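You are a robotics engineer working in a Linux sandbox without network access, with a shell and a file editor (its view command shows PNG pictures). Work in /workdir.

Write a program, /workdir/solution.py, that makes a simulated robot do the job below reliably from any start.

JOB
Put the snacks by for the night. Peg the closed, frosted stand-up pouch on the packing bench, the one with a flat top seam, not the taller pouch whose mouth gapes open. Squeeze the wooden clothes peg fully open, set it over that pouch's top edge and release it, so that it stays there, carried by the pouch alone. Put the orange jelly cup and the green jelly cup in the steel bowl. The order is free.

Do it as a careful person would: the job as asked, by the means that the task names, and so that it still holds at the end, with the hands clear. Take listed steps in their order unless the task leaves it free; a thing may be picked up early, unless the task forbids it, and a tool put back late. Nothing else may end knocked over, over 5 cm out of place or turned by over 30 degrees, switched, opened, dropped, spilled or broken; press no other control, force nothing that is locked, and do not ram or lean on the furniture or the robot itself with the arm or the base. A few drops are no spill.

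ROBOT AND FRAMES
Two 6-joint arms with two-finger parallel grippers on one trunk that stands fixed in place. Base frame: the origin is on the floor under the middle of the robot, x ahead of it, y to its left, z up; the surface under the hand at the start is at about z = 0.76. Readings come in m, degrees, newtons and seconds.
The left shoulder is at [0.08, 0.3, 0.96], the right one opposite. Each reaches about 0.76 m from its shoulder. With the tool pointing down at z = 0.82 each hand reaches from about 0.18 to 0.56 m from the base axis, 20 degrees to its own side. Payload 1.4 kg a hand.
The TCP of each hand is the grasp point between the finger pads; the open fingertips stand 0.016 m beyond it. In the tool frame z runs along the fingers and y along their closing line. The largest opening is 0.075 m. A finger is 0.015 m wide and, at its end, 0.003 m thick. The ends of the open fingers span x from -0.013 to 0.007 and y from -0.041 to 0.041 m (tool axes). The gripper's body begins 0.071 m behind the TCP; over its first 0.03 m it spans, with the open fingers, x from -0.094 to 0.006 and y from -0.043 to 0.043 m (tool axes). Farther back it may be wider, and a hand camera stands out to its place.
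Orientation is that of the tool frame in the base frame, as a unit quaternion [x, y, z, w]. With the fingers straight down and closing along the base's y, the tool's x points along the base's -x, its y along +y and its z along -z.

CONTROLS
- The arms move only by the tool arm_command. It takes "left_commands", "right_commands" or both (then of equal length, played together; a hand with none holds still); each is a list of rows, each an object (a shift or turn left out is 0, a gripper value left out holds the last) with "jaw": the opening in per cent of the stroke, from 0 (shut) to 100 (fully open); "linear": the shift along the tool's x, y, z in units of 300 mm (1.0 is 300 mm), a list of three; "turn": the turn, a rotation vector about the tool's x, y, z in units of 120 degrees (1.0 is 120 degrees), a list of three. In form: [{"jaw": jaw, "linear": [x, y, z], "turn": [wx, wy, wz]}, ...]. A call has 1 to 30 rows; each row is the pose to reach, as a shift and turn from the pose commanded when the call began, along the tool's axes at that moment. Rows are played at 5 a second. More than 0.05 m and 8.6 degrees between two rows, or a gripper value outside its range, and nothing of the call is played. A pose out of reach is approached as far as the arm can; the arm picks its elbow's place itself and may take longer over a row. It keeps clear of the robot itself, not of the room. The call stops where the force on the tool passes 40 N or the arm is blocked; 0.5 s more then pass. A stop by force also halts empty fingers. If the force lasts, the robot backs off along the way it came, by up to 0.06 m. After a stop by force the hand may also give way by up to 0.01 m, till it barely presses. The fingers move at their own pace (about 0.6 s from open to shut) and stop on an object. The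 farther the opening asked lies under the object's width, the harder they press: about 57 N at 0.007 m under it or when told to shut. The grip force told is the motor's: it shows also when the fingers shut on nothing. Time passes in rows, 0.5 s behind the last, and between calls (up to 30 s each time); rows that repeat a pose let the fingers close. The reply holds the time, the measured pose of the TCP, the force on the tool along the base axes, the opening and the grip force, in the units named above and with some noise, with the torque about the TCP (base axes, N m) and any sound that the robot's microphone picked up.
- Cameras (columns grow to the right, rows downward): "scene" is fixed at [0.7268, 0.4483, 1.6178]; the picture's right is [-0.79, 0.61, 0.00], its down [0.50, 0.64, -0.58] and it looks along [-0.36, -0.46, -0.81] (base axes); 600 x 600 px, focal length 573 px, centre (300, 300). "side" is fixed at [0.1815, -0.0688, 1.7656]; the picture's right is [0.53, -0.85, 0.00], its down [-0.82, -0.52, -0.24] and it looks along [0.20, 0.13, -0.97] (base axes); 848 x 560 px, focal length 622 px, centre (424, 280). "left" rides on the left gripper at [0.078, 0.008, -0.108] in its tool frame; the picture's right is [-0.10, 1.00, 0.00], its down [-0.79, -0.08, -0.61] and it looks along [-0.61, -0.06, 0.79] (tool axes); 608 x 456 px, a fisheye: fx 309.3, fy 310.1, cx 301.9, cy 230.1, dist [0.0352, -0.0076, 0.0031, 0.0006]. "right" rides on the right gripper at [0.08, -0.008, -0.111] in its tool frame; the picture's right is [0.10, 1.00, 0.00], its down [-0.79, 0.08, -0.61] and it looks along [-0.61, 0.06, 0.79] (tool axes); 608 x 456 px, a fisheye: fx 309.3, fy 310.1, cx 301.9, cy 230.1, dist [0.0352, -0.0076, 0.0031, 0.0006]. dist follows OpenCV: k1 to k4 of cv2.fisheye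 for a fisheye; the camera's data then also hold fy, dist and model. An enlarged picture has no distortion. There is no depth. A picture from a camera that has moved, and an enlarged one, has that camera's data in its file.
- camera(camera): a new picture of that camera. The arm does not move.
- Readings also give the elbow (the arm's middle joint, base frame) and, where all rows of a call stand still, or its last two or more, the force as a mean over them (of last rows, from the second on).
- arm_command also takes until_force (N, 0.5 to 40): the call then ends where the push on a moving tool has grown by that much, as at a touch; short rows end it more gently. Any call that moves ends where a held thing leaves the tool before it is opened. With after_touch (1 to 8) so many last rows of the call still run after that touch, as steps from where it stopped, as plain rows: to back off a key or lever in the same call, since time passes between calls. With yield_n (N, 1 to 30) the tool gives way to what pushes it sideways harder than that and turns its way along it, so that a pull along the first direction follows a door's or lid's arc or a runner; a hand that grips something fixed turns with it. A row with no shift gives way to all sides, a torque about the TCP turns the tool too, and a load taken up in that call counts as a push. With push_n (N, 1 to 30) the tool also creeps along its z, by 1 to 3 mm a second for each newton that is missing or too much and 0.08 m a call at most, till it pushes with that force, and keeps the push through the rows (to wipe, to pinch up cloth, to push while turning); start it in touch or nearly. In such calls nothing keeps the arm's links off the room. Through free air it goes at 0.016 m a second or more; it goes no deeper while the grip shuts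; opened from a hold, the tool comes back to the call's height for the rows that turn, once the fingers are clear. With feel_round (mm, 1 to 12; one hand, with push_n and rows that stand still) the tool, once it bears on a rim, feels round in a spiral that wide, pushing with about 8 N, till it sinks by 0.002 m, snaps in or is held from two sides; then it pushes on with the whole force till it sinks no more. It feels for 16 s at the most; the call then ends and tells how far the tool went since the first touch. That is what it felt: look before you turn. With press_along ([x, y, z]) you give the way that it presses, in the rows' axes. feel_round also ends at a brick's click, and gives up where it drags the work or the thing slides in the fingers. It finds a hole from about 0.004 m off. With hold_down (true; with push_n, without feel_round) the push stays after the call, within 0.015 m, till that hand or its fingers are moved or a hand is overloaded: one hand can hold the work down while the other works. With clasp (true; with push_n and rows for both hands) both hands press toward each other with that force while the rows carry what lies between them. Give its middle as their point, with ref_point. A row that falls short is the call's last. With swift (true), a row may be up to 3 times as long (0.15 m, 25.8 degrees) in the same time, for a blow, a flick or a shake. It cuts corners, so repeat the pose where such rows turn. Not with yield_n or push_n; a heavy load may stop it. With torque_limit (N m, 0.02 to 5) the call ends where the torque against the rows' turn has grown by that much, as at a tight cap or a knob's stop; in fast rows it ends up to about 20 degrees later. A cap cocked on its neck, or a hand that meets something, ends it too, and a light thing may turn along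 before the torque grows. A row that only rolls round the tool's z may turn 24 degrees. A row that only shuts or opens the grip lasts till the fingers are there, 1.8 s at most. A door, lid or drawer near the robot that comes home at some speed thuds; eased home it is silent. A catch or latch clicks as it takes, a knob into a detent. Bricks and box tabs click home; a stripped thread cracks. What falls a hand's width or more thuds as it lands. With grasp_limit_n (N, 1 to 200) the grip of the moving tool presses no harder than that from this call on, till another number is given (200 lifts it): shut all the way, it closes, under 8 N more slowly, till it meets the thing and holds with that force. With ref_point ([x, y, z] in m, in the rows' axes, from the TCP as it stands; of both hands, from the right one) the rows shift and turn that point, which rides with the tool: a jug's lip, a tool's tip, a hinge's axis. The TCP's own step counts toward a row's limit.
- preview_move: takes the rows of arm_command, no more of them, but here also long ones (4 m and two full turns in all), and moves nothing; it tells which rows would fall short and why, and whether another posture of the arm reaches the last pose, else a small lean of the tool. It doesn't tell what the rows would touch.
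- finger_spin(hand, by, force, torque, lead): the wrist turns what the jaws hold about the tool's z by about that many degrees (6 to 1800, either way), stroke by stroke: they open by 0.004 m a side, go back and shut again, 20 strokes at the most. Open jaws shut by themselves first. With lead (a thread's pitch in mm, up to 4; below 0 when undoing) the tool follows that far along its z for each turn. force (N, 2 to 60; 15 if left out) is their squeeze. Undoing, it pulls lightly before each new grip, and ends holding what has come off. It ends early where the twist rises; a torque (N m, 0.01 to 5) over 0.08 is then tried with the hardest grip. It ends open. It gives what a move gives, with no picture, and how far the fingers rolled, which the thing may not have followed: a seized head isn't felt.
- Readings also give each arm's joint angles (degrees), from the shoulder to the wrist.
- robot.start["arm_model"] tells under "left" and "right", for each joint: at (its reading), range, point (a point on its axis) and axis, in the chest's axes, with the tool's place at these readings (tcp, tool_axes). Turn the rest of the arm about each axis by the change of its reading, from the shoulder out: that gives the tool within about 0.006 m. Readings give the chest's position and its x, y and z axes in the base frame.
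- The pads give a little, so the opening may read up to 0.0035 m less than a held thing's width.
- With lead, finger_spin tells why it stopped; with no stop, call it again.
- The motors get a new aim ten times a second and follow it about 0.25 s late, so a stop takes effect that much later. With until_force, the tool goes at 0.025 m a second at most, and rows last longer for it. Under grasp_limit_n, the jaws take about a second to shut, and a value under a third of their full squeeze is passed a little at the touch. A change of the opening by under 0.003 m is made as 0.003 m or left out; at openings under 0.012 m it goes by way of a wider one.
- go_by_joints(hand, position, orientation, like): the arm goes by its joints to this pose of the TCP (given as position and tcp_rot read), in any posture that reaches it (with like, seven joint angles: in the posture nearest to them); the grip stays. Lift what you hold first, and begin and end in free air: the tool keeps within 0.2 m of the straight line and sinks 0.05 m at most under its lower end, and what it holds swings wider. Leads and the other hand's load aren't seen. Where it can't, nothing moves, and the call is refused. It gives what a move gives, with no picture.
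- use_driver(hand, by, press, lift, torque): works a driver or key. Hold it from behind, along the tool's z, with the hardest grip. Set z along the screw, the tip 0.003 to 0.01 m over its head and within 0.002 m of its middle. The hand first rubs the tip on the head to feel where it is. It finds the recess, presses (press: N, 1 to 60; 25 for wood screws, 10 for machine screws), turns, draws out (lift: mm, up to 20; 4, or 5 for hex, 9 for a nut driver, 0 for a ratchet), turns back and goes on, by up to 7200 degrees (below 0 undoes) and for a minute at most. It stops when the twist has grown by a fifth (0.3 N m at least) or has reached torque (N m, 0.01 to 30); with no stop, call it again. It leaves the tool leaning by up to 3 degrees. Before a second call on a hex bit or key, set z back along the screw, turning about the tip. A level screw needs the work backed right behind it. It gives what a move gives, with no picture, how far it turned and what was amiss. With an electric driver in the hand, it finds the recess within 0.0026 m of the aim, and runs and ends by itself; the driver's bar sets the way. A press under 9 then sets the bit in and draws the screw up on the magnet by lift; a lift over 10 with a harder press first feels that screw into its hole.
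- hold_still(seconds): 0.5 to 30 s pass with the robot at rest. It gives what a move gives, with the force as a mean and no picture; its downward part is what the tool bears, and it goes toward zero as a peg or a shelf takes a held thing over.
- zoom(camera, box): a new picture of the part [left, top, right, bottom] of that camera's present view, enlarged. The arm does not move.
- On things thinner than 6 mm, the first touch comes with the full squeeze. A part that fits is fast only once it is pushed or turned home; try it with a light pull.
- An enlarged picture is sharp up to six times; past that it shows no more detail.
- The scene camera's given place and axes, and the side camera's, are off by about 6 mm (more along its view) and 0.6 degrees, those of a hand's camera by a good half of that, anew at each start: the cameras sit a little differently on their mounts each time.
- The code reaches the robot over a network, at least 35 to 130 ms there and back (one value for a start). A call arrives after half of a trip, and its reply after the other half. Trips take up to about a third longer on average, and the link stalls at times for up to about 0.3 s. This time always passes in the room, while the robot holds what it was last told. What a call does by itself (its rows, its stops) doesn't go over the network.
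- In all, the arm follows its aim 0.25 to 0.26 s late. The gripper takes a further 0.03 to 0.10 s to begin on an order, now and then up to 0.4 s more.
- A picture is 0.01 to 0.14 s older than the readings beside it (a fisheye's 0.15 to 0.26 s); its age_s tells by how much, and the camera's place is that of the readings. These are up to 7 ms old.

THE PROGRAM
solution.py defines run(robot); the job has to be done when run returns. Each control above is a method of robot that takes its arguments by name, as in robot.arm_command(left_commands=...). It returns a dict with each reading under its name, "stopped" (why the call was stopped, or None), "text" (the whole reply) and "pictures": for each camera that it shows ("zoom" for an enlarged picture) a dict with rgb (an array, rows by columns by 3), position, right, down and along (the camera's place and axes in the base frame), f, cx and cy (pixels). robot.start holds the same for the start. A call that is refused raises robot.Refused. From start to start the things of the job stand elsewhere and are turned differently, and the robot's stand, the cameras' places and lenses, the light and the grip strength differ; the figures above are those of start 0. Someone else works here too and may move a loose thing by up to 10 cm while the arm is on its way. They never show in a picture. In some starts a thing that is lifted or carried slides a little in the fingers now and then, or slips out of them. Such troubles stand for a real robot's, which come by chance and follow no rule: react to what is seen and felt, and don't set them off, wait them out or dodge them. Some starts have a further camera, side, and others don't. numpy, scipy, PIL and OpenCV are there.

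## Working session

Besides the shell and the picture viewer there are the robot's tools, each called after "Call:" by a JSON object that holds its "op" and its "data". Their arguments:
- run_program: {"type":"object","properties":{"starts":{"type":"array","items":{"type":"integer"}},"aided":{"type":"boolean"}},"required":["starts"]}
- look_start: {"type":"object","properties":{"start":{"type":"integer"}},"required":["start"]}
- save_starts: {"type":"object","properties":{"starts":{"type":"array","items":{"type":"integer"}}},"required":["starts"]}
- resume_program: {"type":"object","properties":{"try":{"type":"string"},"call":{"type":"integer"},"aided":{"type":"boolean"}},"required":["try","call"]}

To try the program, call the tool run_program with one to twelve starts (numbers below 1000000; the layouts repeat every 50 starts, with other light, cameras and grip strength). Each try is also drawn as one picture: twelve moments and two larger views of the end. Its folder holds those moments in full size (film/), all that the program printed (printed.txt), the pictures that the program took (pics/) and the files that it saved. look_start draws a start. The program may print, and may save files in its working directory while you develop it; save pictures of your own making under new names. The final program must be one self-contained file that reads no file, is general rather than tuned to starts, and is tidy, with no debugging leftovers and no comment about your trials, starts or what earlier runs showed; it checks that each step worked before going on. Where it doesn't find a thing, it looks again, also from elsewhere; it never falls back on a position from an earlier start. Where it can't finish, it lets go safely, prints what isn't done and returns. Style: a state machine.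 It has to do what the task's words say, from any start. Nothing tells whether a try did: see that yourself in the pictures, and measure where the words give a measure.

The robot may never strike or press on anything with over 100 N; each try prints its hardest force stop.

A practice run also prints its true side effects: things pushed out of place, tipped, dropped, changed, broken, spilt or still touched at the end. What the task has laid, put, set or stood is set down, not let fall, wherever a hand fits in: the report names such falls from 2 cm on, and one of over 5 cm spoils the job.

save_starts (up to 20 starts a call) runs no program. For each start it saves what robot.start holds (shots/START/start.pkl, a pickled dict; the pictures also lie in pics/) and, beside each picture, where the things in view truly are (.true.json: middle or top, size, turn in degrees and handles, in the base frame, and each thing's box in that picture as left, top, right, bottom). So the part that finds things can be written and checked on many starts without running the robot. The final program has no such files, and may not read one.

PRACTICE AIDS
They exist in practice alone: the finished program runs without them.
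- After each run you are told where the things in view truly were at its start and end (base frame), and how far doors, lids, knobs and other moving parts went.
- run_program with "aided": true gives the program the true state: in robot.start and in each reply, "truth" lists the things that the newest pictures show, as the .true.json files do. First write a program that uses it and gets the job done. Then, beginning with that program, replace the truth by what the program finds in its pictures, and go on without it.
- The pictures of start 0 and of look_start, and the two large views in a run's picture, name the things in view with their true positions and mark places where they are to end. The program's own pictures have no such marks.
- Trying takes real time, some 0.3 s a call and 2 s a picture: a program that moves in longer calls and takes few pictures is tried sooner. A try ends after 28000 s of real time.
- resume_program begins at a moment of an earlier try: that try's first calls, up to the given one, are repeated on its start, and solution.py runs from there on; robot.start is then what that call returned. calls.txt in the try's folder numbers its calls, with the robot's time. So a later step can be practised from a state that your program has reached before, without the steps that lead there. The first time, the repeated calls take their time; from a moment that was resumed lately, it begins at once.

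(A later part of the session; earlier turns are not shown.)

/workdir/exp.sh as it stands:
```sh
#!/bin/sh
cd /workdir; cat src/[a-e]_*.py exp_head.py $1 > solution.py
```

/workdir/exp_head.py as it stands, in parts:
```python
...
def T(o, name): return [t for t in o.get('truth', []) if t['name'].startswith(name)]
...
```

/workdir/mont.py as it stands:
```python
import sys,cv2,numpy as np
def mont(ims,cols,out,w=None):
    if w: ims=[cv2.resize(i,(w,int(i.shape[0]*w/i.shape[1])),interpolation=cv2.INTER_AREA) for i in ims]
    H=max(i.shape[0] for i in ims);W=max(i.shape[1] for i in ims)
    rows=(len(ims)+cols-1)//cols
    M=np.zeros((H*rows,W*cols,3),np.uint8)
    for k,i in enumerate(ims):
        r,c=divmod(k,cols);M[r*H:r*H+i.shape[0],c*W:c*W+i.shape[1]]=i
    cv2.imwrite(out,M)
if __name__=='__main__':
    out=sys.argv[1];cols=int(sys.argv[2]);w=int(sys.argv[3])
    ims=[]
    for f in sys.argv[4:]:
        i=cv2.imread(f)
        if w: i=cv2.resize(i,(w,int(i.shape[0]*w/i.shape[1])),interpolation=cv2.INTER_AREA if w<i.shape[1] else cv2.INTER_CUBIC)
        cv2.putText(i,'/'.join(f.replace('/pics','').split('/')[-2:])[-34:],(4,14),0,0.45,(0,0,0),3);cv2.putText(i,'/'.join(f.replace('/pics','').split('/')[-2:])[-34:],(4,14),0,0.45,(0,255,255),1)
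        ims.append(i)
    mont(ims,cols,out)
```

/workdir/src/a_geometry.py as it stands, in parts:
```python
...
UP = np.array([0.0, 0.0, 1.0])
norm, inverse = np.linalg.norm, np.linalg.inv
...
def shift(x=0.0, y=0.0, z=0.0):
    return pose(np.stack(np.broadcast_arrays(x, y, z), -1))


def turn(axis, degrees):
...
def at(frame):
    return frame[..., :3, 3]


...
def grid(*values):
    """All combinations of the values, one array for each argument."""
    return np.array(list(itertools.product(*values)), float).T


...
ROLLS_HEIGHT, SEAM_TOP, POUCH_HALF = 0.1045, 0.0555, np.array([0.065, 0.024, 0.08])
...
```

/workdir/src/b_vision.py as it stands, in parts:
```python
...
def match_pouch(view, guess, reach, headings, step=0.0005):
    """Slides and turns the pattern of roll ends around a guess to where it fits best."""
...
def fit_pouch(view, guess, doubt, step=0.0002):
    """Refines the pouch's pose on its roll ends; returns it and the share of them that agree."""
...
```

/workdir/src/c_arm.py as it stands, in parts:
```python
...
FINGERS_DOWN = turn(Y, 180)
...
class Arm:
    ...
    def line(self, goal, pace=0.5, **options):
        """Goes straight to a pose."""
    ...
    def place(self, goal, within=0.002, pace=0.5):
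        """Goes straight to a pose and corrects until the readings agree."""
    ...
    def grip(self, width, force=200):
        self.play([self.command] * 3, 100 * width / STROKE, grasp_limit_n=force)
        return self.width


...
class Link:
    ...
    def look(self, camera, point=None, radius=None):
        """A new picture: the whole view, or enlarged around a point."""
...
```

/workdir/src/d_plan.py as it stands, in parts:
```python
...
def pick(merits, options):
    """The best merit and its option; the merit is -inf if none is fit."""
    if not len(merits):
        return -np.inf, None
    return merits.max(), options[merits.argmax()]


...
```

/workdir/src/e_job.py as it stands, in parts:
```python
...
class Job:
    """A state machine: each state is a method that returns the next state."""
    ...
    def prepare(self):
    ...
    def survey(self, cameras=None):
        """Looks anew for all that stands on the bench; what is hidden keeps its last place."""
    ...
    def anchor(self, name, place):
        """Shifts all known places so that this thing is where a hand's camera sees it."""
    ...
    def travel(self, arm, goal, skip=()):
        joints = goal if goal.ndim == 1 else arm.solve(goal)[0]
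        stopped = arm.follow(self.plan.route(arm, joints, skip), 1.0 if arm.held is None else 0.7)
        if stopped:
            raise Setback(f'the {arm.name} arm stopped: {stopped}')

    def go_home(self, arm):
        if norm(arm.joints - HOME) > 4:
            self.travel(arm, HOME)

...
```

```bash
cd /workdir && cat src/e_job.py src/z_debug.py
```

```text
# ------------------------------------------------------------------ the job

HEIGHTS = {'green': BENCH, 'orange': BENCH, 'peg': BENCH + PEG_HALF[Z],
           'bowl': BENCH + BOWL_HEIGHT, 'pouch': BENCH + ROLLS_HEIGHT}
GRIP_FORCE = {'green': 18, 'orange': 18, 'peg': 200}
GRIP_WIDTH = {'green': (0.012, 0.042), 'orange': (0.012, 0.042), 'peg': (0.003, 0.0145)}
MIDDLE = np.array([0.38, -0.04])  # both arms reach here
MOUTH = shift(PEG_HALF[X])
MOST_SETBACKS = 2


class Job:
    """A state machine: each state is a method that returns the next state."""

    def __init__(self, robot):
        self.robot, self.link = robot, Link(robot)
        self.arms = self.link.arms
        self.plan = Planner(self.arms)
        self.places = self.plan.places
        self.todo = ['green', 'orange', 'peg']
        self.arm = self.taker = self.slant = None
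        self.setbacks = 0

    @property
    def task(self):
        return self.todo[0]

    def run(self):
        state = self.prepare
        while state is not None:
            try:
                state = state()
            except (Setback, self.robot.Refused) as trouble:
                print(f'{state.__name__}: {trouble}')
                self.setbacks += 1
                state = self.recover if self.setbacks < MOST_SETBACKS else None
        print('not done: ' + ', '.join(self.todo) if self.todo else 'done')

    # ---------------------------------------------------------- states

    def prepare(self):
        views = {name: View(picture, self.link.gains[name]) for name, picture in self.robot.start['pictures'].items()}
        sealer = find_sealer(views.values())
        if sealer is not None:
            self.places['sealer'] = sealer
        for arm in self.arms.values():
            self.calibrate(arm)
            arm.follow([HOME])
        bowls = [self.locate('bowl', name, views[name]) for name in self.link.fixed]
        if len(bowls) == 2 and all(bowl is not None for bowl in bowls):
            self.link.offsets[self.link.fixed[1]][:2] = (at(bowls[0]) - at(bowls[1]))[:2]
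        self.plan.map_bench(views[self.link.fixed[0]])
        return self.choose

    def choose(self):
        if not self.todo:
            return self.check
        self.survey()
        for name in ('pouch', 'bowl', self.task):
            if name not in self.places:
                self.search(name)
        if self.task == 'peg':
            options = [(self.plan.onto_pouch(arm, tail_grip(slant))[0] - abs(slant - 42) / 60, arm, slant)
                       for arm in self.arms.values() for slant in (35, 45, 55, 65, 75)]
            merit, self.taker, self.slant = max(options, key=lambda option: option[0])
            if not np.isfinite(merit):
                raise Setback('the top of the pouch is out of reach')
            first = self.plan.other(self.taker)
        else:
            first = min(self.arms.values(), key=lambda arm: apart(arm.frames(HOME)[0], self.places['bowl']))
        second = self.plan.other(first)
        better = self.plan.grasp(second, self.task)[0] > self.plan.grasp(first, self.task)[0] + 2.2
        self.arm = second if better else first
        return self.take

    def take(self):
        arm, name = self.arm, self.task
        self.go_home(self.plan.other(arm))
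        arm.grip(OPENING[name])
        self.inspect(arm, name)
        merit, tool = self.plan.grasp(arm, name)
        if not np.isfinite(merit):
            raise Setback(f'the {arm.name} hand cannot get at the {name}')
        grip = inverse(tool) @ self.places[name]
        self.travel(arm, tool @ shift(z=-0.05))
        for back in (0.02, 0.0, 0.0, 0.0):
            seen = self.track(arm, name)
            goal = pose(at(seen @ inverse(grip)), (self.places[name] @ inverse(grip))[:3, :3])
            if back:
                arm.place(goal @ shift(z=-back))
            elif norm(at(goal) - at(arm.tool)) < 0.0025:
                break
            else:
                arm.line(goal, 0.3)
        grip = inverse(arm.tool) @ seen
        grip[Y, 3] = 0
        arm.grip(0, GRIP_FORCE[name])
        arm.held = Held(name, grip)
        del self.places[name]
        self.feel_load(arm)
        arm.line(shift(z=0.03) @ arm.tool @ shift(z=-0.015))
        self.feel_load(arm)
        if name == 'peg':
            return self.relay if arm is self.taker else self.hand_over
        nearer = apart(self.plan.other(arm).frames(HOME)[0], self.places['bowl']) < apart(arm.frames(HOME)[0], self.places['bowl'])
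        return self.relay if nearer and self.plan.into_bowl(arm, grip)[0] < -2.5 else self.put_in_bowl

    def relay(self):
        self.set_down(self.arm)
        self.go_home(self.arm)
        return self.choose

    def put_in_bowl(self):
        arm, name = self.arm, self.task
        merit, way = self.plan.into_bowl(arm, arm.held.grip)
        if not np.isfinite(merit):
            raise Setback('the bowl is out of reach')
        self.travel(arm, way[-1])
        bowl, quality = fit_bowl(self.link.look(arm.name), self.places['bowl'], (0.012, 0.012, 0.008, 3, 3, 1))
        if quality < 0.4:
            raise Setback('the bowl is not where it was')
        self.anchor('bowl', bowl)
        merit, way = self.plan.into_bowl(arm, arm.held.grip)
        for tool in way[:0:-1]:
            arm.place(tool, 0.004)
            self.feel_load(arm)
        arm.line(way[0], 0.3)
        self.places[name] = arm.tool @ arm.held.grip
        self.release(arm, OPENING[name] - 0.008)
        for tool in way[1:]:
            arm.line(tool)
        self.link.look(arm.name)
        self.todo.pop(0)
        self.go_home(arm)
        return self.choose

    def hand_over(self):
        giver, taker, grip = self.arm, self.taker, tail_grip(self.slant)
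        peg = self.plan.meeting(giver, taker, grip)
        self.travel(giver, peg @ inverse(giver.held.grip))
        taker.grip(0.026)
        peg = giver.tool @ giver.held.grip
        self.travel(taker, peg @ inverse(grip) @ shift(z=-0.06))
        self.feel_load(giver)
        for back in (0.035, 0.012, 0.0, 0.0, 0.0, 0.0):
            view = self.link.look(taker.name, at(peg), 0.06)
            peg = match_peg(view, peg, 0.027 if back > 0.03 else 0.006)
            peg, quality = fit_peg(view, peg, (0.004, 0.008, 0.004, 2, 4, 3))
            if quality < 0.6:
                raise Setback('the peg is not to be seen in the hand')
            goal = peg @ inverse(grip)
            if not back and norm(at(goal) - at(taker.tool)) < 0.0015:
                break
            taker.place(goal @ shift(z=-back), 0.001, 0.3)
        grip = inverse(taker.tool) @ peg
        taker.grip(0, 28)
        taker.held = Held('peg', grip, squeezed=True)
        self.feel_load(taker)
        self.release(giver, 0.03)
        giver.line(giver.tool @ shift(z=-0.05))
        self.arm = taker
        self.see_load(taker)
        self.go_home(giver)
        return self.set_peg

    def set_peg(self):
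        arm = self.arm
        self.survey()
        merit, seat = self.plan.onto_pouch(arm, arm.held.grip)
        if not np.isfinite(merit):
            raise Setback('the top of the pouch is out of reach')
        tool = self.places['pouch'] @ seat @ inverse(arm.held.grip)
        self.travel(arm, shift(z=PEG_DEPTH + 0.03) @ tool @ shift(z=-0.02))
        peg = arm.tool @ arm.held.grip
        for hover in (0.012, 0.004, 0.004, 0.004, 0.004):
            view = self.link.look(arm.name, (at(self.places['pouch']) + at(arm.tool @ arm.held.grip)) / 2, 0.075)
            pouch = match_pouch(view, self.places['pouch'], 0.03, range(-8, 9, 2))
            pouch, quality = fit_pouch(view, pouch, (0.005, 0.005, 0.008, 3, 3, 3))
            peg, quality = fit_peg(view, arm.tool @ arm.held.grip, (0.001, 0.001, 0.001, 0.5, 2, 1), PEG_OPEN)
            self.anchor('pouch', pouch)
            now = inverse(pouch) @ peg @ MOUTH
            wanted = shift(z=PEG_DEPTH + hover) @ seat @ MOUTH
            miss = at(wanted) - at(now)
            if hover < 0.01 and abs(miss[Y]) < 0.0008 and abs(miss[Z]) < 0.003:
                break
            axes = self.places['pouch'][:3, :3]
            mouth = pose(at(arm.tool @ arm.held.grip @ MOUTH), axes)
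            arm.place(mouth @ pose(miss, wanted[:3, :3] @ now[:3, :3].T) @ inverse(mouth) @ arm.tool, 0.0008, 0.3)
        arm.line(shift(z=-(at(now)[Z] - SEAM_TOP + PEG_DEPTH)) @ arm.tool, 0.15)
        self.link.look(arm.name, at(arm.tool @ arm.held.grip @ MOUTH), 0.075)
        self.places['peg'] = arm.tool @ arm.held.grip
        self.release(arm, 0.03)
        arm.line(arm.tool @ shift(z=-0.03))
        self.link.look(arm.name, at(self.places['peg'] @ MOUTH), 0.075)
        self.todo.pop(0)
        self.go_home(arm)
        return self.choose

    def check(self):
        return None

    def recover(self):
        for arm in self.arms.values():
            if arm.held is not None:
                self.set_down(arm)
            self.go_home(arm)
        return self.choose

    # ---------------------------------------------------------- finding things

    def calibrate(self, arm):
        """Corrects the place of the hand's camera by where it shows the fingertips."""
        for _ in range(4):
            view = self.link.look(arm.name, at(arm.tool @ shift(0.006, 0, 0.016)), 0.058)
            tips = find_fingertips(view, arm.tool, arm.width)
            if tips is not None:
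                true, rays = tips[0], tips[1] - at(view.frame)
                rays /= norm(rays, axis=1, keepdims=True)
                across = np.eye(3) - rays[:, :, None] * rays[:, None, :]
                camera = np.linalg.solve(across.sum(0), np.einsum('kij,kj->i', across, true))
                if norm(across[0] @ (true[0] - camera)) < 0.0008 and norm(camera - at(view.frame)) < 0.016:
                    self.link.offsets[arm.name] += (camera - at(view.frame)) @ arm.tool[:3, :3]
                    return
            arm.line(shift(-0.01, 0, 0.035) @ arm.tool)

    def locate(self, name, camera, view, around=(0.5, 0.0), half=0.42):
        """A thing's pose as one camera sees it, or None."""
        tilt, height = (3, 0.012) if camera in self.arms else (0.6, 0.002)
        doubt = (0.01, 0.01, height, tilt, tilt, 5)
        if name in CUPS:
            fits = (fit_cup(self.link.look(camera, at(guess), 0.05), name, guess, doubt)
                    for guess in rough_cups(view, name, around, half)[:3])
        elif name == 'peg':
            fits = (fit_peg(self.link.look(camera, at(guess), 0.06), guess, doubt)
                    for guess in rough_pegs(view, around, half)[:3])
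        elif name == 'bowl':
            fits = (fit_bowl(view, guess, doubt) for guess in rough_bowls(view, around, half))
        else:
            guesses = sorted(rough_pouches(view, around, half), key=lambda guess: norm(at(guess)[:2] - around))
            closes = ((self.link.look(camera, at(guess), 0.1), guess) for guess in guesses[:3])
            fits = (fit_pouch(close, match_pouch(close, guess, 0.045, range(0, 360, 3)), doubt)
                    for close, guess in closes)
        return next((place for place, quality in fits if quality > 0.6), None)

    def note(self, name, place):
        """Records where a thing stands; a peg keeps the direction known for its mouth."""
        place = level(place, HEIGHTS[name])
        if name == 'peg' and name in self.places and place[:3, X] @ self.places[name][:3, X] < 0:
            place = place @ turn(Z, 180)
        self.places[name] = place

    def survey(self, cameras=None):
        """Looks anew for all that stands on the bench; what is hidden keeps its last place."""
        held = [arm.held.name for arm in self.arms.values() if arm.held is not None]
        wanted = [name for name in ('bowl', 'pouch', *self.todo) if name not in held]
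        for camera in cameras or self.link.fixed:
            if wanted:
                view = self.link.look(camera)
                self.plan.map_bench(view)
            for name in list(wanted):
                place = self.locate(name, camera, view)
                if place is not None:
                    self.note(name, place)
                    wanted.remove(name)

    def search(self, name):
        raise Setback(f'the {name} is not to be found')

    def anchor(self, name, place):
        """Shifts all known places so that this thing is where a hand's camera sees it."""
        move = (at(place) - at(self.places[name])) * [1, 1, 0]
        for known in self.places:
            self.places[known] = pose(move) @ self.places[known]
        self.plan.map_frame = pose(move) @ self.plan.map_frame
        for camera in self.link.fixed:
            self.link.offsets[camera] += move

    def inspect(self, arm, name):
        """Looks at a thing from a safe distance; at the peg from its side, to tell tails from mouth."""
        hinge = self.places[name][:3, Y]

        def cost(toward_camera):
            return 8 * np.maximum(0.8 - abs(toward_camera @ hinge), 0) if name == 'peg' else 1 - toward_camera[:, Z]

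        merit, tool = self.plan.vantage(arm, at(self.places[name]), cost, skip=(name,))
        if not np.isfinite(merit):
            raise Setback(f'no place to look at the {name} from')
        self.travel(arm, tool)
        self.survey()
        place = self.locate(name, arm.name, self.link.look(arm.name), at(self.places[name]), 0.08)
        if place is None:
            del self.places[name]
            raise Setback(f'the {name} is not where it was')
        self.anchor(name, place)
        if name == 'peg':
            evidence = fork_evidence(self.link.look(arm.name, at(place), 0.05), place)
            self.places[name] = level(place @ turn(Z, 180 * (evidence < 0)), HEIGHTS[name])

    def track(self, arm, name):
        """The pose of a cup or the peg, seen from close by."""
        known = self.places[name]
        view = self.link.look(arm.name, at(known), 0.06)
        doubt = (0.008, 0.008, 0.008, 3, 3, 4)
        if name == 'peg':
            guesses = [guess @ turn(Z, 180 * (guess[:3, X] @ known[:3, X] < 0)) for guess in rough_pegs(view, at(known), 0.07)]
            fits = [fit_peg(view, guess, doubt) for guess in [*guesses[:1], known]]
        else:
            fits = [fit_cup(view, name, guess, doubt) for guess in [*rough_cups(view, name, at(known), 0.05)[:1], known]]
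        place, quality = max(fits, key=lambda fit: fit[1])
        if quality < 0.5:
            raise Setback(f'the {name} is not where it was')
        self.anchor(name, place)
        if name == 'peg':
            self.note(name, place)
        return place

    # ---------------------------------------------------------- moving and holding

    def travel(self, arm, goal, skip=()):
        joints = goal if goal.ndim == 1 else arm.solve(goal)[0]
        stopped = arm.follow(self.plan.route(arm, joints, skip), 1.0 if arm.held is None else 0.7)
        if stopped:
            raise Setback(f'the {arm.name} arm stopped: {stopped}')

    def go_home(self, arm):
        if norm(arm.joints - HOME) > 4:
            self.travel(arm, HOME)

    def feel_load(self, arm):
        least, most = GRIP_WIDTH[arm.held.name]
        if not least < arm.width < most:
            name, arm.held = arm.held.name, None
            raise Setback(f'the {name} is not in the {arm.name} hand')

    def see_load(self, arm):
        peg = arm.tool @ arm.held.grip
        view = self.link.look(arm.name, at(peg), 0.05)
        peg, quality = fit_peg(view, match_peg(view, peg, 0.006, PEG_OPEN), (0.003, 0.003, 0.002, 1, 5, 3), PEG_OPEN)
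        if quality < 0.5:
            raise Setback('the peg is not held open')
        arm.held = Held('peg', inverse(arm.tool) @ peg, squeezed=True)

    def release(self, arm, width):
        arm.grip(width)
        arm.held = None

    def set_down(self, arm):
        name = arm.held.name
        merit, tool = self.plan.onto_bench(arm, MIDDLE)
        if not np.isfinite(merit):
            raise Setback(f'no place to set the {name} down')
        self.travel(arm, shift(z=0.05) @ tool)
        arm.place(shift(z=0.015) @ tool)
        arm.line(shift(z=-0.003) @ tool, 0.2)
        self.places[name] = level(arm.tool @ arm.held.grip, HEIGHTS[name])
        self.release(arm, OPENING[name])
        arm.line(shift(z=0.03) @ arm.tool @ shift(z=-0.02))


def run(robot):
    Job(robot).run()


# ---- development hooks
import functools, pickle, time as _time, traceback
np.set_printoptions(precision=1, suppress=True, linewidth=200)
_S = dict(n=0, truth=None, link=None, pic=0)
def _true(name):
    key = dict(green='jelly cup', orange='jelly cup', peg='clothes peg', pouch='green wafer roll pouch', bowl='steel mixing bowl')[name]
    return [t for t in (_S['truth'] or []) if t['name'] == key]
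class _Spy:
    def __init__(s, r): s.r = r; s.start = r.start; s.Refused = r.Refused
    def __getattr__(s, k):
        f = getattr(s.r, k)
        def g(**kw):
            o = f(**kw); _S['n'] += 1
            if 'truth' in o and o.get('pictures'): _S['truth'] = o['truth']
            if o.get('pictures'): _S['cam'] = kw['camera']
            if o.get('stopped'): print('   STOP', o['stopped'])
            if 'sound' in o.get('text', '') or 'heard' in o.get('text', ''): print('   SOUND', [l for l in o['text'].split('\n') if 'sound' in l or 'heard' in l])
            return o
        return g
def _wrap_fit(fname, pieces, name):
    f = globals()[fname]
    def g(view, *a, **k):
        place, q = f(view, *a, **k)
        nm = a[0] if name is None else name
        cam = _S.get('cam'); txt = ''
        T = _true(nm)
        if T:
            t = min(T, key=lambda t: norm(np.array(t['centre']) - at(place)))
            dz = dict(green=0.011, orange=0.011, peg=-0.003, pouch=-0.0245, bowl=-0.045)[nm]
            txt = f" err {(at(place) + [0, 0, dz] - t['centre']) * 1000} yaw {(heading(place) - t['yaw'] + 180) % 360 - 180:.1f} ttilt {t['tilt']}"
        if cam in ('left', 'right'):
            txt += f" intool {at(inverse(_S['link'].arms[cam].tool) @ place) * 1000} up {place[2, :3] * 57.3}"
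        _S['pic'] += 1
        print(f"  [{_S['n']}] #{_S['pic']} {cam} {nm} q={q:.2f} at {at(place) * 1000}{txt}")
        im = np.ascontiguousarray((view.rgb[..., ::-1] * 255).astype(np.uint8))
        P = pieces(a, k)
        pts = carry(place, outline(view, P, place, 0.0015 if nm != 'bowl' else 0.008) if P else np.r_[ROLL_ENDS, grid(np.linspace(-.065, .065, 40), [0], [SEAM_TOP]).T])
        for u in view.project(pts).clip(-5000, 5000): cv2.circle(im, np.int32(np.round(u * 8)), 10, (0, 0, 255), -1, cv2.LINE_AA, 3)
        cv2.imwrite(f"fit{_S['pic']:03d}_{cam}_{nm}_{q:.2f}.jpg", im)
        if cam in ('left', 'right') or q < 0.6:
            pickle.dump(dict(f=fname, data=view.data, frame=view.frame, gain=_S['link'].gains[cam], a=a, k=k, out=(place, q), truth=T, tool=_S['link'].arms[cam].tool if cam in ('left', 'right') else None), open(f"fit{_S['pic']:03d}.pkl", 'wb'))
        return place, q
    globals()[fname] = g
_wrap_fit('fit_cup', lambda a, k: CUP, None)
_wrap_fit('fit_peg', lambda a, k: peg_slats(a[2] if len(a) > 2 else 0), 'peg')
_wrap_fit('fit_bowl', lambda a, k: [circle(BOWL_RIM, count=72)], 'bowl')
_wrap_fit('fit_pouch', lambda a, k: None, 'pouch')
def _wrap(cls, name, after=None):
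    f = getattr(cls, name)
    @functools.wraps(f)
    def g(s, *a, **k):
        if after is None: print(f"[{_S['n']}] t={s.link.readings['time']} {name.upper()} {s.todo} {s.arm and s.arm.name}")
        o = f(s, *a, **k)
        if after: print(f"  [{_S['n']}] {name}", after(s, a, o))
        return o
    setattr(cls, name, g)
for _n in ('prepare', 'choose', 'take', 'relay', 'put_in_bowl', 'hand_over', 'squeeze', 'set_peg', 'check', 'recover', 'finish'):
    if hasattr(Job, _n): _wrap(Job, _n)
_wrap(Arm, 'grip', lambda s, a, o: f"{s.name} {a} -> {o} F={s.link.readings[s.name + '_grasp_force']}")
_wrap(Arm, 'line', lambda s, a, o: f"{s.name} left {untwist(inverse(s.tool) @ a[0]) * [1000, 1000, 1000, 1, 1, 1]} F={s.link.readings[s.name + '_contact_force']} w={s.width}")
_wrap(Job, 'calibrate', lambda s, a, o: s.link.offsets[a[0].name] * 1000)
for _n in ('grasp', 'into_bowl', 'onto_bench', 'onto_pouch', 'vantage'): _wrap(Planner, _n, lambda s, a, o: f'{a[0].name} {o[0]:.2f}')
_fe = fork_evidence
def fork_evidence(v, p):
    o = _fe(v, p); print(f'  fork {o:.3f} side {carry(inverse(p), [at(v.frame)])[0] * 1000}'); return o
def run(robot):
    import io, contextlib
    with open('log.txt', 'w', buffering=1) as log, contextlib.redirect_stdout(log):
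        job = Job(_Spy(robot)); _S['link'] = job.link
        if os.environ.get('X') or os.path.exists('/workdir/todo.txt'): job.todo = open('/workdir/todo.txt').read().split()
        try: job.run()
        except Exception: traceback.print_exc(file=log)
    L = open('log.txt').read().split('\n')
    print('\n'.join(l[:150] for l in L if l and not l.startswith(('[', '  ['))and not l.startswith('  fork'))[-900:])
import os
```

```bash
cd /workdir && cat src/b_vision.py; cat e7.py e6.py; ls runs
```

```text
# ------------------------------------------------------------------ seeing

COLOURS = {  # ranges of hue, saturation and value
    'green': ((118, 170), (0.42, 1), (0.12, 1)),
    'orange': ((12, 36), (0.42, 1), (0.12, 1)),
    'wood': ((30, 55), (0.21, 0.8), (0.12, 1)),
    'rolls': ((62, 116), (0.25, 1), (0.15, 1)),
    'teal': ((165, 195), (0.25, 0.7), (0.2, 1)),
    'bench': ((196, 216), (0.33, 1), (0.2, 1)),
    'grey': ((0, 360), (0, 0.3), (0, 1)),
}
BENCH_BLUE = np.array([0.59, 1.0, 1.26])


class Lens:
    """A camera's place and projection."""

    def __init__(self, picture):
        self.data = picture
        self.size = np.array(picture['rgb'].shape[1::-1])
        self.frame = pose(picture['position'], np.stack([picture[k] for k in ('right', 'down', 'along')], 1))

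    def project(self, points):
        local = (np.asarray(points) - at(self.frame)) @ self.frame[:3, :3]
        radius = norm(local[..., :2], axis=-1, keepdims=True) + 1e-12
        angle = np.minimum(np.arctan2(radius, local[..., 2:]), 1.5)
        if self.data.get('model') == 'fisheye':
            spread = angle * np.polyval([*self.data['dist'][::-1], 1], angle ** 2)
        else:
            spread = np.tan(angle)
        focal = [self.data['f'], self.data.get('fy', self.data['f'])]
        centre = [self.data['cx'] - 0.5, self.data['cy'] - 0.5]
        return local[..., :2] / radius * spread * focal + centre

    def scale(self, point):
        """Pixels per metre at a point."""
        return self.data['f'] / norm(point - at(self.frame))

    def shows(self, points):
        pixels = self.project(points)
        return ((pixels > 1) & (pixels < self.size - 2)).all(-1)


class View(Lens):
    """A picture with its camera."""

    def __init__(self, picture, gain=1.0):
        super().__init__(picture)
        self.rgb = cv2.GaussianBlur(np.float32(picture['rgb'] * gain / 255), (0, 0), 0.7).clip(0, 1)
        self.hsv = cv2.cvtColor(self.rgb, cv2.COLOR_RGB2HSV)

    def read(self, image, points):
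        """The image's values where the points appear, zero outside the picture."""
        pixels = np.moveaxis(self.project(points), -1, 0)[::-1]
        return map_coordinates(image, pixels, np.float32, order=1)

    def flatten(self, image, frame, half, step):
        """The image laid onto a square in the frame's xy plane."""
        ticks = np.arange(-round(half / step), round(half / step) + 1) * step
        x, y = np.meshgrid(ticks, ticks)
        return self.read(image, carry(frame, np.stack([x, y, 0 * x], -1)))

    def colour(self, name):
        low, high = np.array(COLOURS[name], float).T
        return cv2.inRange(self.hsv, low, high) // 255


def white_balance(picture):
    """Gains that bring the bench's blue close to its usual hue."""
    view = View(picture)
    blue = view.rgb[cv2.inRange(view.hsv, (185, 0.3, 0.35), (225, 0.8, 1)) > 0]
    if len(blue) < 1000:
        return np.ones(3)
    blue = np.median(blue, 0)
    return (BENCH_BLUE * blue[1] / blue) ** 0.85


def disc(radius):
    return cv2.getStructuringElement(cv2.MORPH_ELLIPSE, (2 * int(round(radius)) + 1,) * 2)


def grow(mask, pixels):
    return cv2.dilate(mask.astype(np.uint8), disc(pixels))


def blobs(view, colour, height, around, half, step=0.001):
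    """Patches of a colour on a level plane, as (pose, length, width, area)."""
    plane = shift(around[0], around[1], height)
    flat = (view.flatten(view.colour(colour), plane, half, step) > 0.5).astype(np.uint8)
    flat = cv2.morphologyEx(flat, cv2.MORPH_CLOSE, np.ones((3, 3)))
    for contour in cv2.findContours(flat, cv2.RETR_EXTERNAL, cv2.CHAIN_APPROX_SIMPLE)[0]:
        (column, row), sides, angle = cv2.minAreaRect(contour)
        place = plane @ shift(column * step - half, row * step - half)
        yield (place @ turn(Z, angle + 90 * (sides[1] > sides[0])), max(sides) * step,
               min(sides) * step, cv2.contourArea(contour) * step ** 2)


def outline(view, pieces, frame, spacing):
    """Points, in the body's frame, on the outline of a body made of convex pieces."""
    flats = [view.project(carry(frame, piece)).astype(np.float32) for piece in pieces]
    hulls = [cv2.convexHull(flat, returnPoints=False)[:, 0] for flat in flats]
    result = []
    for k, (piece, hull) in enumerate(zip(pieces, hulls)):
        points = np.concatenate([np.linspace(a, b, int(norm(b - a) / spacing) + 1, endpoint=False)
                                 for a, b in zip(piece[hull], piece[np.roll(hull, 1)])])
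        others = [flats[j][hulls[j]] for j in range(len(pieces)) if j != k]
        result += [point for point, pixel in zip(points, view.project(carry(frame, points)))
                   if all(cv2.pointPolygonTest(other, tuple(pixel), True) < -1 for other in others)]
    return np.array(result)


def soften(errors):
    """Residuals whose squares grow only slowly for outliers."""
    return np.sign(errors) * np.sqrt(np.log1p(errors ** 2))


def refine(residuals, start):
    """Least squares on parameters that are counted in their own standard deviations."""
    def total(x):
        return np.r_[residuals(x), x]

    def slope(x):
        return np.stack([(total(x + d) - total(x - d)) / 0.02 for d in 0.01 * np.eye(len(x))], 1)

    return least_squares(total, start, slope, method='lm', max_nfev=25).x


def fit_outline(view, mask, hidden, pieces, guess, doubt, grain=0.0004):
    """Moves a body until its outline lies on the mask's edge.

    doubt: how far the guess may be off, as a twist in the body's frame.
    Returns the pose and the share of the outline that agrees with the picture.
    """
    mask = mask.astype(np.uint8)
    edge = (cv2.distanceTransform(1 - mask, cv2.DIST_L2, 0) - cv2.distanceTransform(mask, cv2.DIST_L2, 0)
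            + mask - 0.5) / view.scale(at(guess))
    grain = max(grain, 0.8 / view.scale(at(guess)))
    step, doubt = np.zeros(6), np.array(doubt, float)
    for tolerance in (8 * grain, 3 * grain, grain, grain):
        frame = guess @ twist(step * doubt)
        every = outline(view, pieces, frame, 3 * grain)
        placed = carry(frame, every)
        points = every[view.shows(placed) & (view.read(hidden, placed) < 0.5)]
        if len(points) < 12:
            return guess, 0.0

        def errors(step):
            return view.read(edge, carry(guess @ twist(step * doubt), points))

        step = refine(lambda step: 12 / np.sqrt(len(points)) * soften(errors(step) / tolerance), step)
    agreeing = np.sum(abs(errors(step)) < 2 * grain)
    return guess @ twist(step * doubt), agreeing / max(len(points), 0.5 * len(every))


def rough_cups(view, colour, around, half):
    """Patches that may be the cup, those with bare bench around them first."""
    cups = [pose([*at(place)[:2], BENCH]) for place, length, width, area
            in blobs(view, colour, BENCH + 0.008, around, half)
            if 0.02 < length < 0.06 and width > 0.014 and area > 0.0002]
    middle = grid(*[np.linspace(-0.012, 0.012, 7)] * 2, [0.012]).T
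    cups = [cup for cup in cups if np.percentile(view.read(view.hsv[..., 1], carry(cup, middle)), 85) > 0.58]
    return sorted(cups, key=lambda cup: -view.read(view.colour('bench'), carry(cup, circle(0.04))).mean())


def rough_pegs(view, around, half):
    return [place for place, length, width, area in blobs(view, 'wood', BENCH + 0.006, around, half)
            if 0.048 < length < 0.095 and 0.006 < width < 0.028 and area > 0.55 * length * width]


def rough_pouches(view, around, half):
    return [pose([*at(place)[:2], BENCH + ROLLS_HEIGHT]) for place, length, width, area
            in blobs(view, 'rolls', BENCH + 0.065, around, half, 0.002) if area > 0.0012 and length < 0.25]


def rough_bowls(view, around, half, step=0.004):
    """The circle on the rim's level that is grey inside and coloured outside."""
    plane = shift(around[0], around[1], BENCH + BOWL_HEIGHT)
    grey, wide = view.colour('grey'), half + 0.12
    inside, outside = (view.flatten(image, plane, wide, step) for image in (grey, 1 - grey))
    count, middle = round(half / step), len(inside) // 2

    def window(image, point):
        column, row = middle + np.round(point[:2] / step).astype(int)
        return image[row - count:row + count + 1, column - count:column + count + 1]

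    votes = np.mean([window(inside, 0.92 * point) * window(outside, 1.08 * point)
                     for point in circle(BOWL_RIM)], 0)
    row, column = np.unravel_index(votes.argmax(), votes.shape)
    return [plane @ shift((column - count) * step, (row - count) * step)] if votes.max() > 0.35 else []


def find_sealer(views):
    """The middle of the sealer's teal base, or None."""
    base = SEALER_HALF * grid(np.linspace(-1, 1, 12), (-1, 0, 1), (-1, 0, 1)).T
    lever = carry(SEALER_LEVER, grid(np.linspace(-0.05, 0.15, 10), (-0.015, 0, 0.015), (-0.01, 0.01)).T)
    x, y = grid(np.arange(0.5, 1.0, 0.01), np.arange(-0.7, 0.0, 0.01))
    places = shift(x, y, BENCH + SEALER_HALF[Z])
    points = carry(places, np.r_[base, lever])
    votes = sum(view.read(view.colour('teal') - view.colour('bench').astype(np.float32), points).mean(1)
                for view in views)
    return places[votes.argmax()] if votes.max() > 0.1 else None


def fit_cup(view, colour, guess, doubt):
    scale = view.scale(at(guess))
    near = np.zeros(view.rgb.shape[:2], np.uint8)
    cv2.circle(near, np.int32(view.project(at(guess) + 0.008 * UP)), int(0.03 * scale), 1, -1)
    body = cv2.morphologyEx(view.colour(colour) & near, cv2.MORPH_CLOSE, disc(0.002 * scale))
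    body = binary_fill_holes(body)
    near = grow(body, 0.004 * scale)
    mask = binary_fill_holes(body | near & (view.rgb[..., 0] > 0.62 * view.rgb[..., 2]))
    return fit_outline(view, mask, 0 * near, CUP, guess, doubt, 0.0005)


def fit_bowl(view, guess, doubt):
    grey = cv2.morphologyEx(view.colour('grey'), cv2.MORPH_CLOSE, disc(0.004 * view.scale(at(guess))))
    return fit_outline(view, grey, 0 * grey, [circle(BOWL_RIM, count=72)], guess, doubt, 0.0015)


def wood_masks(view, scale):
    """Where the peg is, and where something dark may hide it."""
    wood = cv2.morphologyEx(view.colour('wood'), cv2.MORPH_OPEN, disc(0.0003 * scale))
    wood = binary_fill_holes(grow(wood, 2) & (view.rgb[..., 0] > 0.95 * view.rgb[..., 2]))
    return wood, cv2.erode(np.uint8(~wood & (view.hsv[..., 2] < 0.4)), disc(0.0007 * scale))


def fit_peg(view, guess, doubt, opening=0.0):
    wood, hidden = wood_masks(view, view.scale(at(guess)))
    return fit_outline(view, wood, hidden, peg_slats(opening), guess, doubt, 0.0003)


def fork_evidence(view, peg):
    """Above zero if the gap between the peg's tails shows at its -x end, below if at its +x end."""
    facing = np.sign(carry(inverse(peg), [at(view.frame)])[0, Y]) * PEG_HALF[Y]

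    def shade(along, across):
        points = grid(along, [facing], across).T
        return np.log(view.read(view.rgb[..., 0], carry(peg, points)) + 0.05)

    oddness = []
    for end in (-1, 1):
        wood = np.median(shade(end * np.linspace(0.006, 0.014, 9), (-0.004, -0.003, 0.003, 0.004)))
        gap = shade(end * np.linspace(0.02, 0.034, 15), (-0.002, -0.0015, -0.001, 0.001, 0.0015, 0.002))
        oddness.append(np.mean(abs(gap - wood)))
    return oddness[0] - oddness[1]


def match_peg(view, guess, reach, opening=0.0):
    """Slides the peg across the line of sight to where it covers the most wood."""
    scale = view.scale(at(guess))
    wood, hidden = wood_masks(view, scale)
    score = np.where(wood, 1, np.where(hidden, 0, -1)).astype(np.float32)
    best = -np.inf, guess
    ticks = np.arange(-reach, reach + 1e-6, 0.0015)
    moves = grid(ticks, ticks, [0]).T @ view.frame[:3, :3].T
    for angle in (-8, -4, 0, 4, 8):
        turned = guess @ turn(Y, angle)
        inside = np.concatenate([(slat[:, None] + slat[None]).reshape(-1, 3) / 2 for slat in peg_slats(opening)])
        inside = 0.8 * inside + 0.2 * inside * [1, 0, 1]
        outside = grid(np.linspace(-0.04, 0.04, 11), [0], (-0.012, 0.012)).T
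        outside = np.r_[outside, grid((-0.042, 0.042), [0], np.linspace(-0.005, 0.005, 5)).T]
        votes = sum(sign * view.read(score, carry(turned, points) + moves[:, None]).mean(1)
                    for sign, points in ((1, inside), (-0.6, outside)))
        if votes.max() > best[0]:
            best = votes.max(), pose(moves[votes.argmax()]) @ turned
    return best[1]


def find_fingertips(view, tool, width):
    """Where the corners of both fingertips appear, near where they should be; or None."""
    blue, green, red = view.rgb[..., 2], view.rgb[..., 1], view.rgb[..., 0]
    brightness = view.hsv[..., 2] + 3 * np.maximum(np.maximum(red, green) - blue - 0.04, 0)
    half, step, tips = 0.016, 0.0001, []
    for side in (-1, 1):
        plane = tool @ shift(0.006, side * (width / 2 + 0.0016), 0.016) @ turn(Y, -31)
        flat = view.flatten(brightness, plane, half, step)
        dark = np.uint8(flat < np.mean(np.percentile(flat, (2, 60))))
        labels = cv2.connectedComponents(cv2.morphologyEx(dark, cv2.MORPH_OPEN, disc(3)))[1]
        base = labels[:, 0][labels[:, 0] > 0]
        if not len(base):
            return None
        rows, columns = np.nonzero(labels == np.bincount(base).argmax())
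        seen = np.array([columns.max(), rows[columns > columns.max() - 8].mean()]) * step - half
        tips.append((at(plane), at(plane @ shift(*seen))))
    return np.swapaxes(tips, 0, 1)


def ring_likeness(view, frame, half, step):
    """How much each spot of a square in the frame's xy plane looks like the end of a wafer roll."""
    flat = view.flatten(view.rgb[..., 1] - 0.6 * view.rgb[..., 2], frame, half, step)
    ticks = np.arange(-round(0.006 / step), round(0.006 / step) + 1) * step
    radius = np.hypot(*np.meshgrid(ticks, ticks))
    hole, wall = radius < 0.0031, (radius > 0.0039) & (radius < 0.006)

    def mean(image, where):
        return cv2.filter2D(image, -1, np.float32(where / where.sum()))

    variance = np.maximum(mean(flat ** 2, hole | wall) - mean(flat, hole | wall) ** 2, 0)
    return (mean(flat, wall) - mean(flat, hole)) / (2.2 * np.sqrt(variance + 1.5e-4))


def match_pouch(view, guess, reach, headings, step=0.0005):
    """Slides and turns the pattern of roll ends around a guess to where it fits best."""
    likeness = cv2.dilate(ring_likeness(view, guess, reach + 0.045, step), disc(0.0012 / step))
    count, middle, best = round(reach / step), len(likeness) // 2, (-1, guess)
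    for angle in headings:
        spots = middle + np.round(carry(turn(Z, angle), ROLL_ENDS)[:, :2] / step).astype(int)
        votes = sum(likeness[r - count:r + count + 1, c - count:c + count + 1] for c, r in spots) / len(spots)
        row, column = np.unravel_index(votes.argmax(), votes.shape)
        if votes.max() > best[0]:
            best = votes.max(), guess @ shift((column - count) * step, (row - count) * step) @ turn(Z, angle)
    return best[1]


def fit_pouch(view, guess, doubt, step=0.0002):
    """Refines the pouch's pose on its roll ends; returns it and the share of them that agree."""
    x, doubt = np.zeros(6), np.array(doubt, float)
    for reach in (0.003, 0.002, 0.0015):
        frame, count, ends, spots = guess @ twist(x * doubt), round(reach / step), [], []
        for end in ROLL_ENDS:
            likeness = ring_likeness(view, frame @ pose(end), reach + 0.006, step)[30:-30, 30:-30]
            row, column = np.unravel_index(likeness.argmax(), likeness.shape)
            if likeness.max() > 0.5:
                ends.append(end)
                spots.append(end + [(column - count) * step, (row - count) * step, 0])
        if len(ends) < 5:
            return guess, 0.0
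        pixels = view.project(carry(frame, spots))

        def errors(x):
            return (view.project(carry(guess @ twist(x * doubt), ends)) - pixels) / view.scale(at(guess))

        x = refine(lambda x: 4 * soften(errors(x).ravel() / (0.25 * reach)), x)
    return guess @ twist(x * doubt), np.sum(norm(errors(x), axis=1) < 0.0007) / len(ROLL_ENDS)


X0, Y0 = -0.01, 0.0015
def run(robot):
    P = Probe(robot, '019_start0'); arm = P.arm
    def step(dz, dy):
        arm.creep(P.grip @ MOUTH, dz, P.pouch[:3, Y], dy)
        return P.see(f'dz {dz*1000:.1f} dy {dy*1000:.1f} F{P.L.readings["left_contact_force"][2]}')
    arm.line(shift(z=0.012) @ arm.tool)
    p = P.see('start')
    for dz in (-0.008, -0.004, -0.003, -0.003, -0.003, -0.003, -0.003, -0.003, -0.003, -0.003, -0.003, -0.003):
        p = step(dz, Y0 - p[1] if abs(Y0 - p[1]) > 0.0005 and p[2] > 0.001 else 0)
import pickle
class Spy(Fake):
    def __init__(s, r): s.r = r; s.Refused = r.Refused; s.start = r.start
class J(Job):
    def set_peg(self):
        arm = self.arm
        self.survey()
        merit, seat = self.plan.onto_pouch(arm, arm.held.grip)
        tool = self.places['pouch'] @ seat @ inverse(arm.held.grip)
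        self.travel(arm, shift(z=PEG_DEPTH + 0.02) @ tool)
        view = self.link.look(arm.name, (at(self.places['pouch']) + at(arm.tool @ arm.held.grip)) / 2, 0.075)
        pouch = match_pouch(view, self.places['pouch'], 0.03, range(-8, 9, 2))
        pouch, quality = fit_pouch(view, pouch, (0.005, 0.005, 0.008, 3, 3, 3))
        arm.place(shift(z=PEG_DEPTH + 0.008) @ pouch @ seat @ inverse(arm.held.grip), 0.001)
        pickle.dump(dict(pouch=pouch, grip=arm.held.grip, offsets=self.link.offsets, gains=self.link.gains, seat=seat, arm=arm.name), open('state.pkl', 'wb'))
        print(quality, seat)
def run(robot):
    j = J(Spy(robot)); j.todo = ['peg']; j.run()
002_start0
003_start0
004_start0
005_start0
006_start0
006_start6
007_start0
007_start13
007_start15
007_start18
007_start2
007_start3
007_start4
007_start7
008_start0
008_start1
009_start0
010_start0
011_start0
012_start0
013_start0
014_start0
015_start0
016_start0
017_start0
018_start0
019_start0
020_start0
021_start0
022_start0
023_start0
024_start0
025_start0
026_start0
027_start0
```

```bash
cd /workdir && cat > e10.py <<'EOF'
import pickle, json
class Spy(Fake):
    def __init__(s, r): s.r = r; s.Refused = r.Refused; s.start = r.start
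def show(j, tag):
    o = j.robot.last
    print(tag, [{k: v for k, v in t.items() if k not in ('box', 'name')} for t in T(o, 'green wafer')])
def run(robot):
    j = Job(Spy(robot)); j.todo = ['peg']; j.prepare(); j.survey()
    arm = j.arms['left']; plan = j.plan
    flip, along, tilt, tip, skew = grid((0, 180), (-0.02, 0, 0.02), range(-50, 51, 10), (-4, 0, 4), (-4, 0, 4))
    holds = turn(Z, flip) @ shift(along, 0, SEAM_TOP - 0.003) @ turn(Z, skew) @ turn(X, tip) @ FINGERS_DOWN @ turn(Y, tilt)
    tools = j.places['pouch'] @ holds
    m = plan.merit(arm, tools[:, None] @ shift(z=-np.array([0, 0.04])), 0.04, ('pouch',)) - abs(tilt) / 40 - (abs(tip) + abs(skew)) / 6
    merit, hold = pick(m, holds); k = m.argmax(); print(merit, flip[k], along[k], tilt[k], tip[k], skew[k])
    arm.grip(0.035)
    j.travel(arm, j.places['pouch'] @ hold @ shift(z=-0.05))
    for back in (0.025, 0.0, 0.0):
        view = j.link.look(arm.name, at(j.places['pouch']) + 0.02 * UP, 0.085)
        pouch, q = fit_pouch(view, match_pouch(view, j.places['pouch'], 0.03, range(-8, 9, 2)), (0.005, 0.005, 0.008, 3, 3, 3))
        j.anchor('pouch', pouch); print(q, pouch[2, :3] * 57.3, at(inverse(pouch) @ arm.tool) * 1000)
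        arm.place(pouch @ hold @ shift(z=-back), 0.001, 0.3)
    j.link.look('side', at(pouch), 0.1); show(j, 'before')
    print(arm.grip(0, 20), j.link.readings['left_grasp_force'])
    j.link.look(arm.name, at(pouch) + 0.02 * UP, 0.085); show(j, 'pinched')
    arm.grip(0.035)
    j.link.look(arm.name, at(pouch) + 0.02 * UP, 0.085); show(j, 'open')
    arm.line(arm.tool @ shift(z=-0.04))
    j.link.look(arm.name, at(pouch) + 0.02 * UP, 0.085); show(j, 'away')
    j.go_home(arm)
    j.link.look('scene', at(pouch), 0.1); show(j, 'home')
EOF
./exp.sh e10.py
```

```text
(no output)
```

Call:
{"op": "run_program", "data": {"starts": [0], "aided": true}}

```text
start 0: the program ran to its end; ended at 41 s after 36 calls; force stops 0; side effects: none; picture: runs/028_start0/film.png
truly, at the start (base frame, m): clothes peg jaw middle [0.34, 0.041, 0.769], turned to -0.0 degrees (shut 0.0, open 12.0); clothes peg middle [0.34, 0.036, 0.763], turned 86.0 degrees; green wafer roll pouch middle [0.479, 0.111, 0.84], turned -2.0 degrees; jelly cup middle [0.464, 0.33, 0.771], turned -63.0 degrees; steel mixing bowl middle [0.628, -0.046, 0.805], turned 6.0 degrees; jelly cup middle [0.389, -0.115, 0.771], turned -42.0 degrees; sealer timer dial middle [0.561, -0.365, 0.791], turned to 0.0 degrees (shut 0.0, open 240.0); memo pad middle [0.579, 0.33, 0.764], turned -110.0 degrees; clear wrapper middle [0.621, 0.361, 0.76], its own corners [[0.588, 0.399, 0.76], [0.58, 0.33, 0.76], [0.655, 0.322, 0.76], [0.662, 0.391, 0.76]], 100% lying open; sealer arm middle [0.713, -0.37, 0.902], turned to -0.0 degrees (shut 0.0, open 20.0); heat sealer middle [0.73, -0.37, 0.809], turned -90.0 degrees; tea carton flap middle [0.727, 0.212, 0.768], turned to 52.0 degrees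 (shut 0.0, open 88.0); foil tea packet middle [0.795, 0.217, 0.77], turned 94.0 degrees; tea carton middle [0.793, 0.217, 0.772], turned 94.0 degrees
truly, at the end (base frame, m): clothes peg jaw middle [0.34, 0.041, 0.769], turned to -0.0 degrees (shut 0.0, open 12.0); clothes peg middle [0.34, 0.036, 0.763], turned 86.0 degrees; green wafer roll pouch middle [0.479, 0.111, 0.839]; jelly cup middle [0.464, 0.33, 0.771], turned -63.0 degrees; steel mixing bowl middle [0.628, -0.046, 0.805], turned 6.0 degrees; jelly cup middle [0.389, -0.115, 0.771], turned -42.0 degrees; sealer timer dial middle [0.561, -0.365, 0.791], turned to 0.0 degrees (shut 0.0, open 240.0); memo pad middle [0.579, 0.33, 0.764], turned -110.0 degrees; sealer arm middle [0.713, -0.37, 0.902], turned to -0.0 degrees (shut 0.0, open 20.0); clear wrapper middle [0.621, 0.361, 0.76], its own corners [[0.588, 0.399, 0.76], [0.58, 0.33, 0.76], [0.655, 0.322, 0.76], [0.662, 0.391, 0.76]], 100% lying open
truly, parts that move: clothes peg jaw turns from 0 (shut) to 12 (open) degrees: -0 at the start, -0 to -0 on the way, -0 at the end; sealer timer dial turns from 0 (shut) to 240 (open) degrees: 0 at the start, 0 to 0 on the way, 0 at the end; sealer arm turns from 0 (shut) to 20 (open) degrees: -0 at the start, -0 to -0 on the way, -0 at the end; tea carton flap turns from 0 (shut) to 88 (open) degrees: 52 at the start, 52 to 52 on the way, 52 at the end
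-0.5 0.0 -0.02 -20.0 0.0 0.0
1.0 [-0.7 -0.2 57.3] [-44.9   1.2  98.4]
1.0 [-0.6 -0.3 57.3] [-27.1  -1.6  75.4]
0.9375 [-0.8 -0.8 57.3] [-19.6  -1.7  52.8]
before [{'centre': [0.479, 0.111, 0.84], 'size': [0.13, 0.047, 0.16], 'yaw': -2.0, 'tilt': 0, 'foot_top_z': [0.76, 0.92]}]
0.0018 33.0
pinched [{'centre': [0.479, 0.111, 0.84], 'corners': [[0.543, 0.111, 0.898], [0.417, 0.118, 0.918], [0.415, 0.109, 0.897], [0.543, 0.108, 0.886]], 'top_z': 0.92}]
open [{'centre': [0.479, 0.111, 0.839], 'corners': [[0.544, 0.113, 0.919], [0.414, 0.117, 0.918], [0.414, 0.111, 0.897], [0.544, 0.107, 0.885]], 'top_z': 0.919}]
away [{'centre': [0.479, 0.111, 0.839], 'corners': [[0.544, 0.113, 0.919], [0.414, 0.116, 0.919], [0.414, 0.111, 0.897], [0.544, 0.107, 0.885]], 'top_z': 0.919}]
home [{'centre': [0.479, 0.111, 0.839], 'corners': [[0.544, 0.113, 0.919], [0.414, 0.116, 0.919], [0.414, 0.111, 0.897], [0.544, 0.107, 0.885]], 'top_z': 0.919}]
```

```bash
cd /workdir && ls runs/028_start0/pics | tail -12; python3 mont.py v/a.png 3 520 $(ls runs/028_start0/pics/*.png | tail -6)
```

```text
026_zoom.json
026_zoom.png
033_zoom.json
033_zoom.png
036_zoom.json
036_zoom.png
038_zoom.json
038_zoom.png
040_zoom.json
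040_zoom.png
043_zoom.json
043_zoom.png
```

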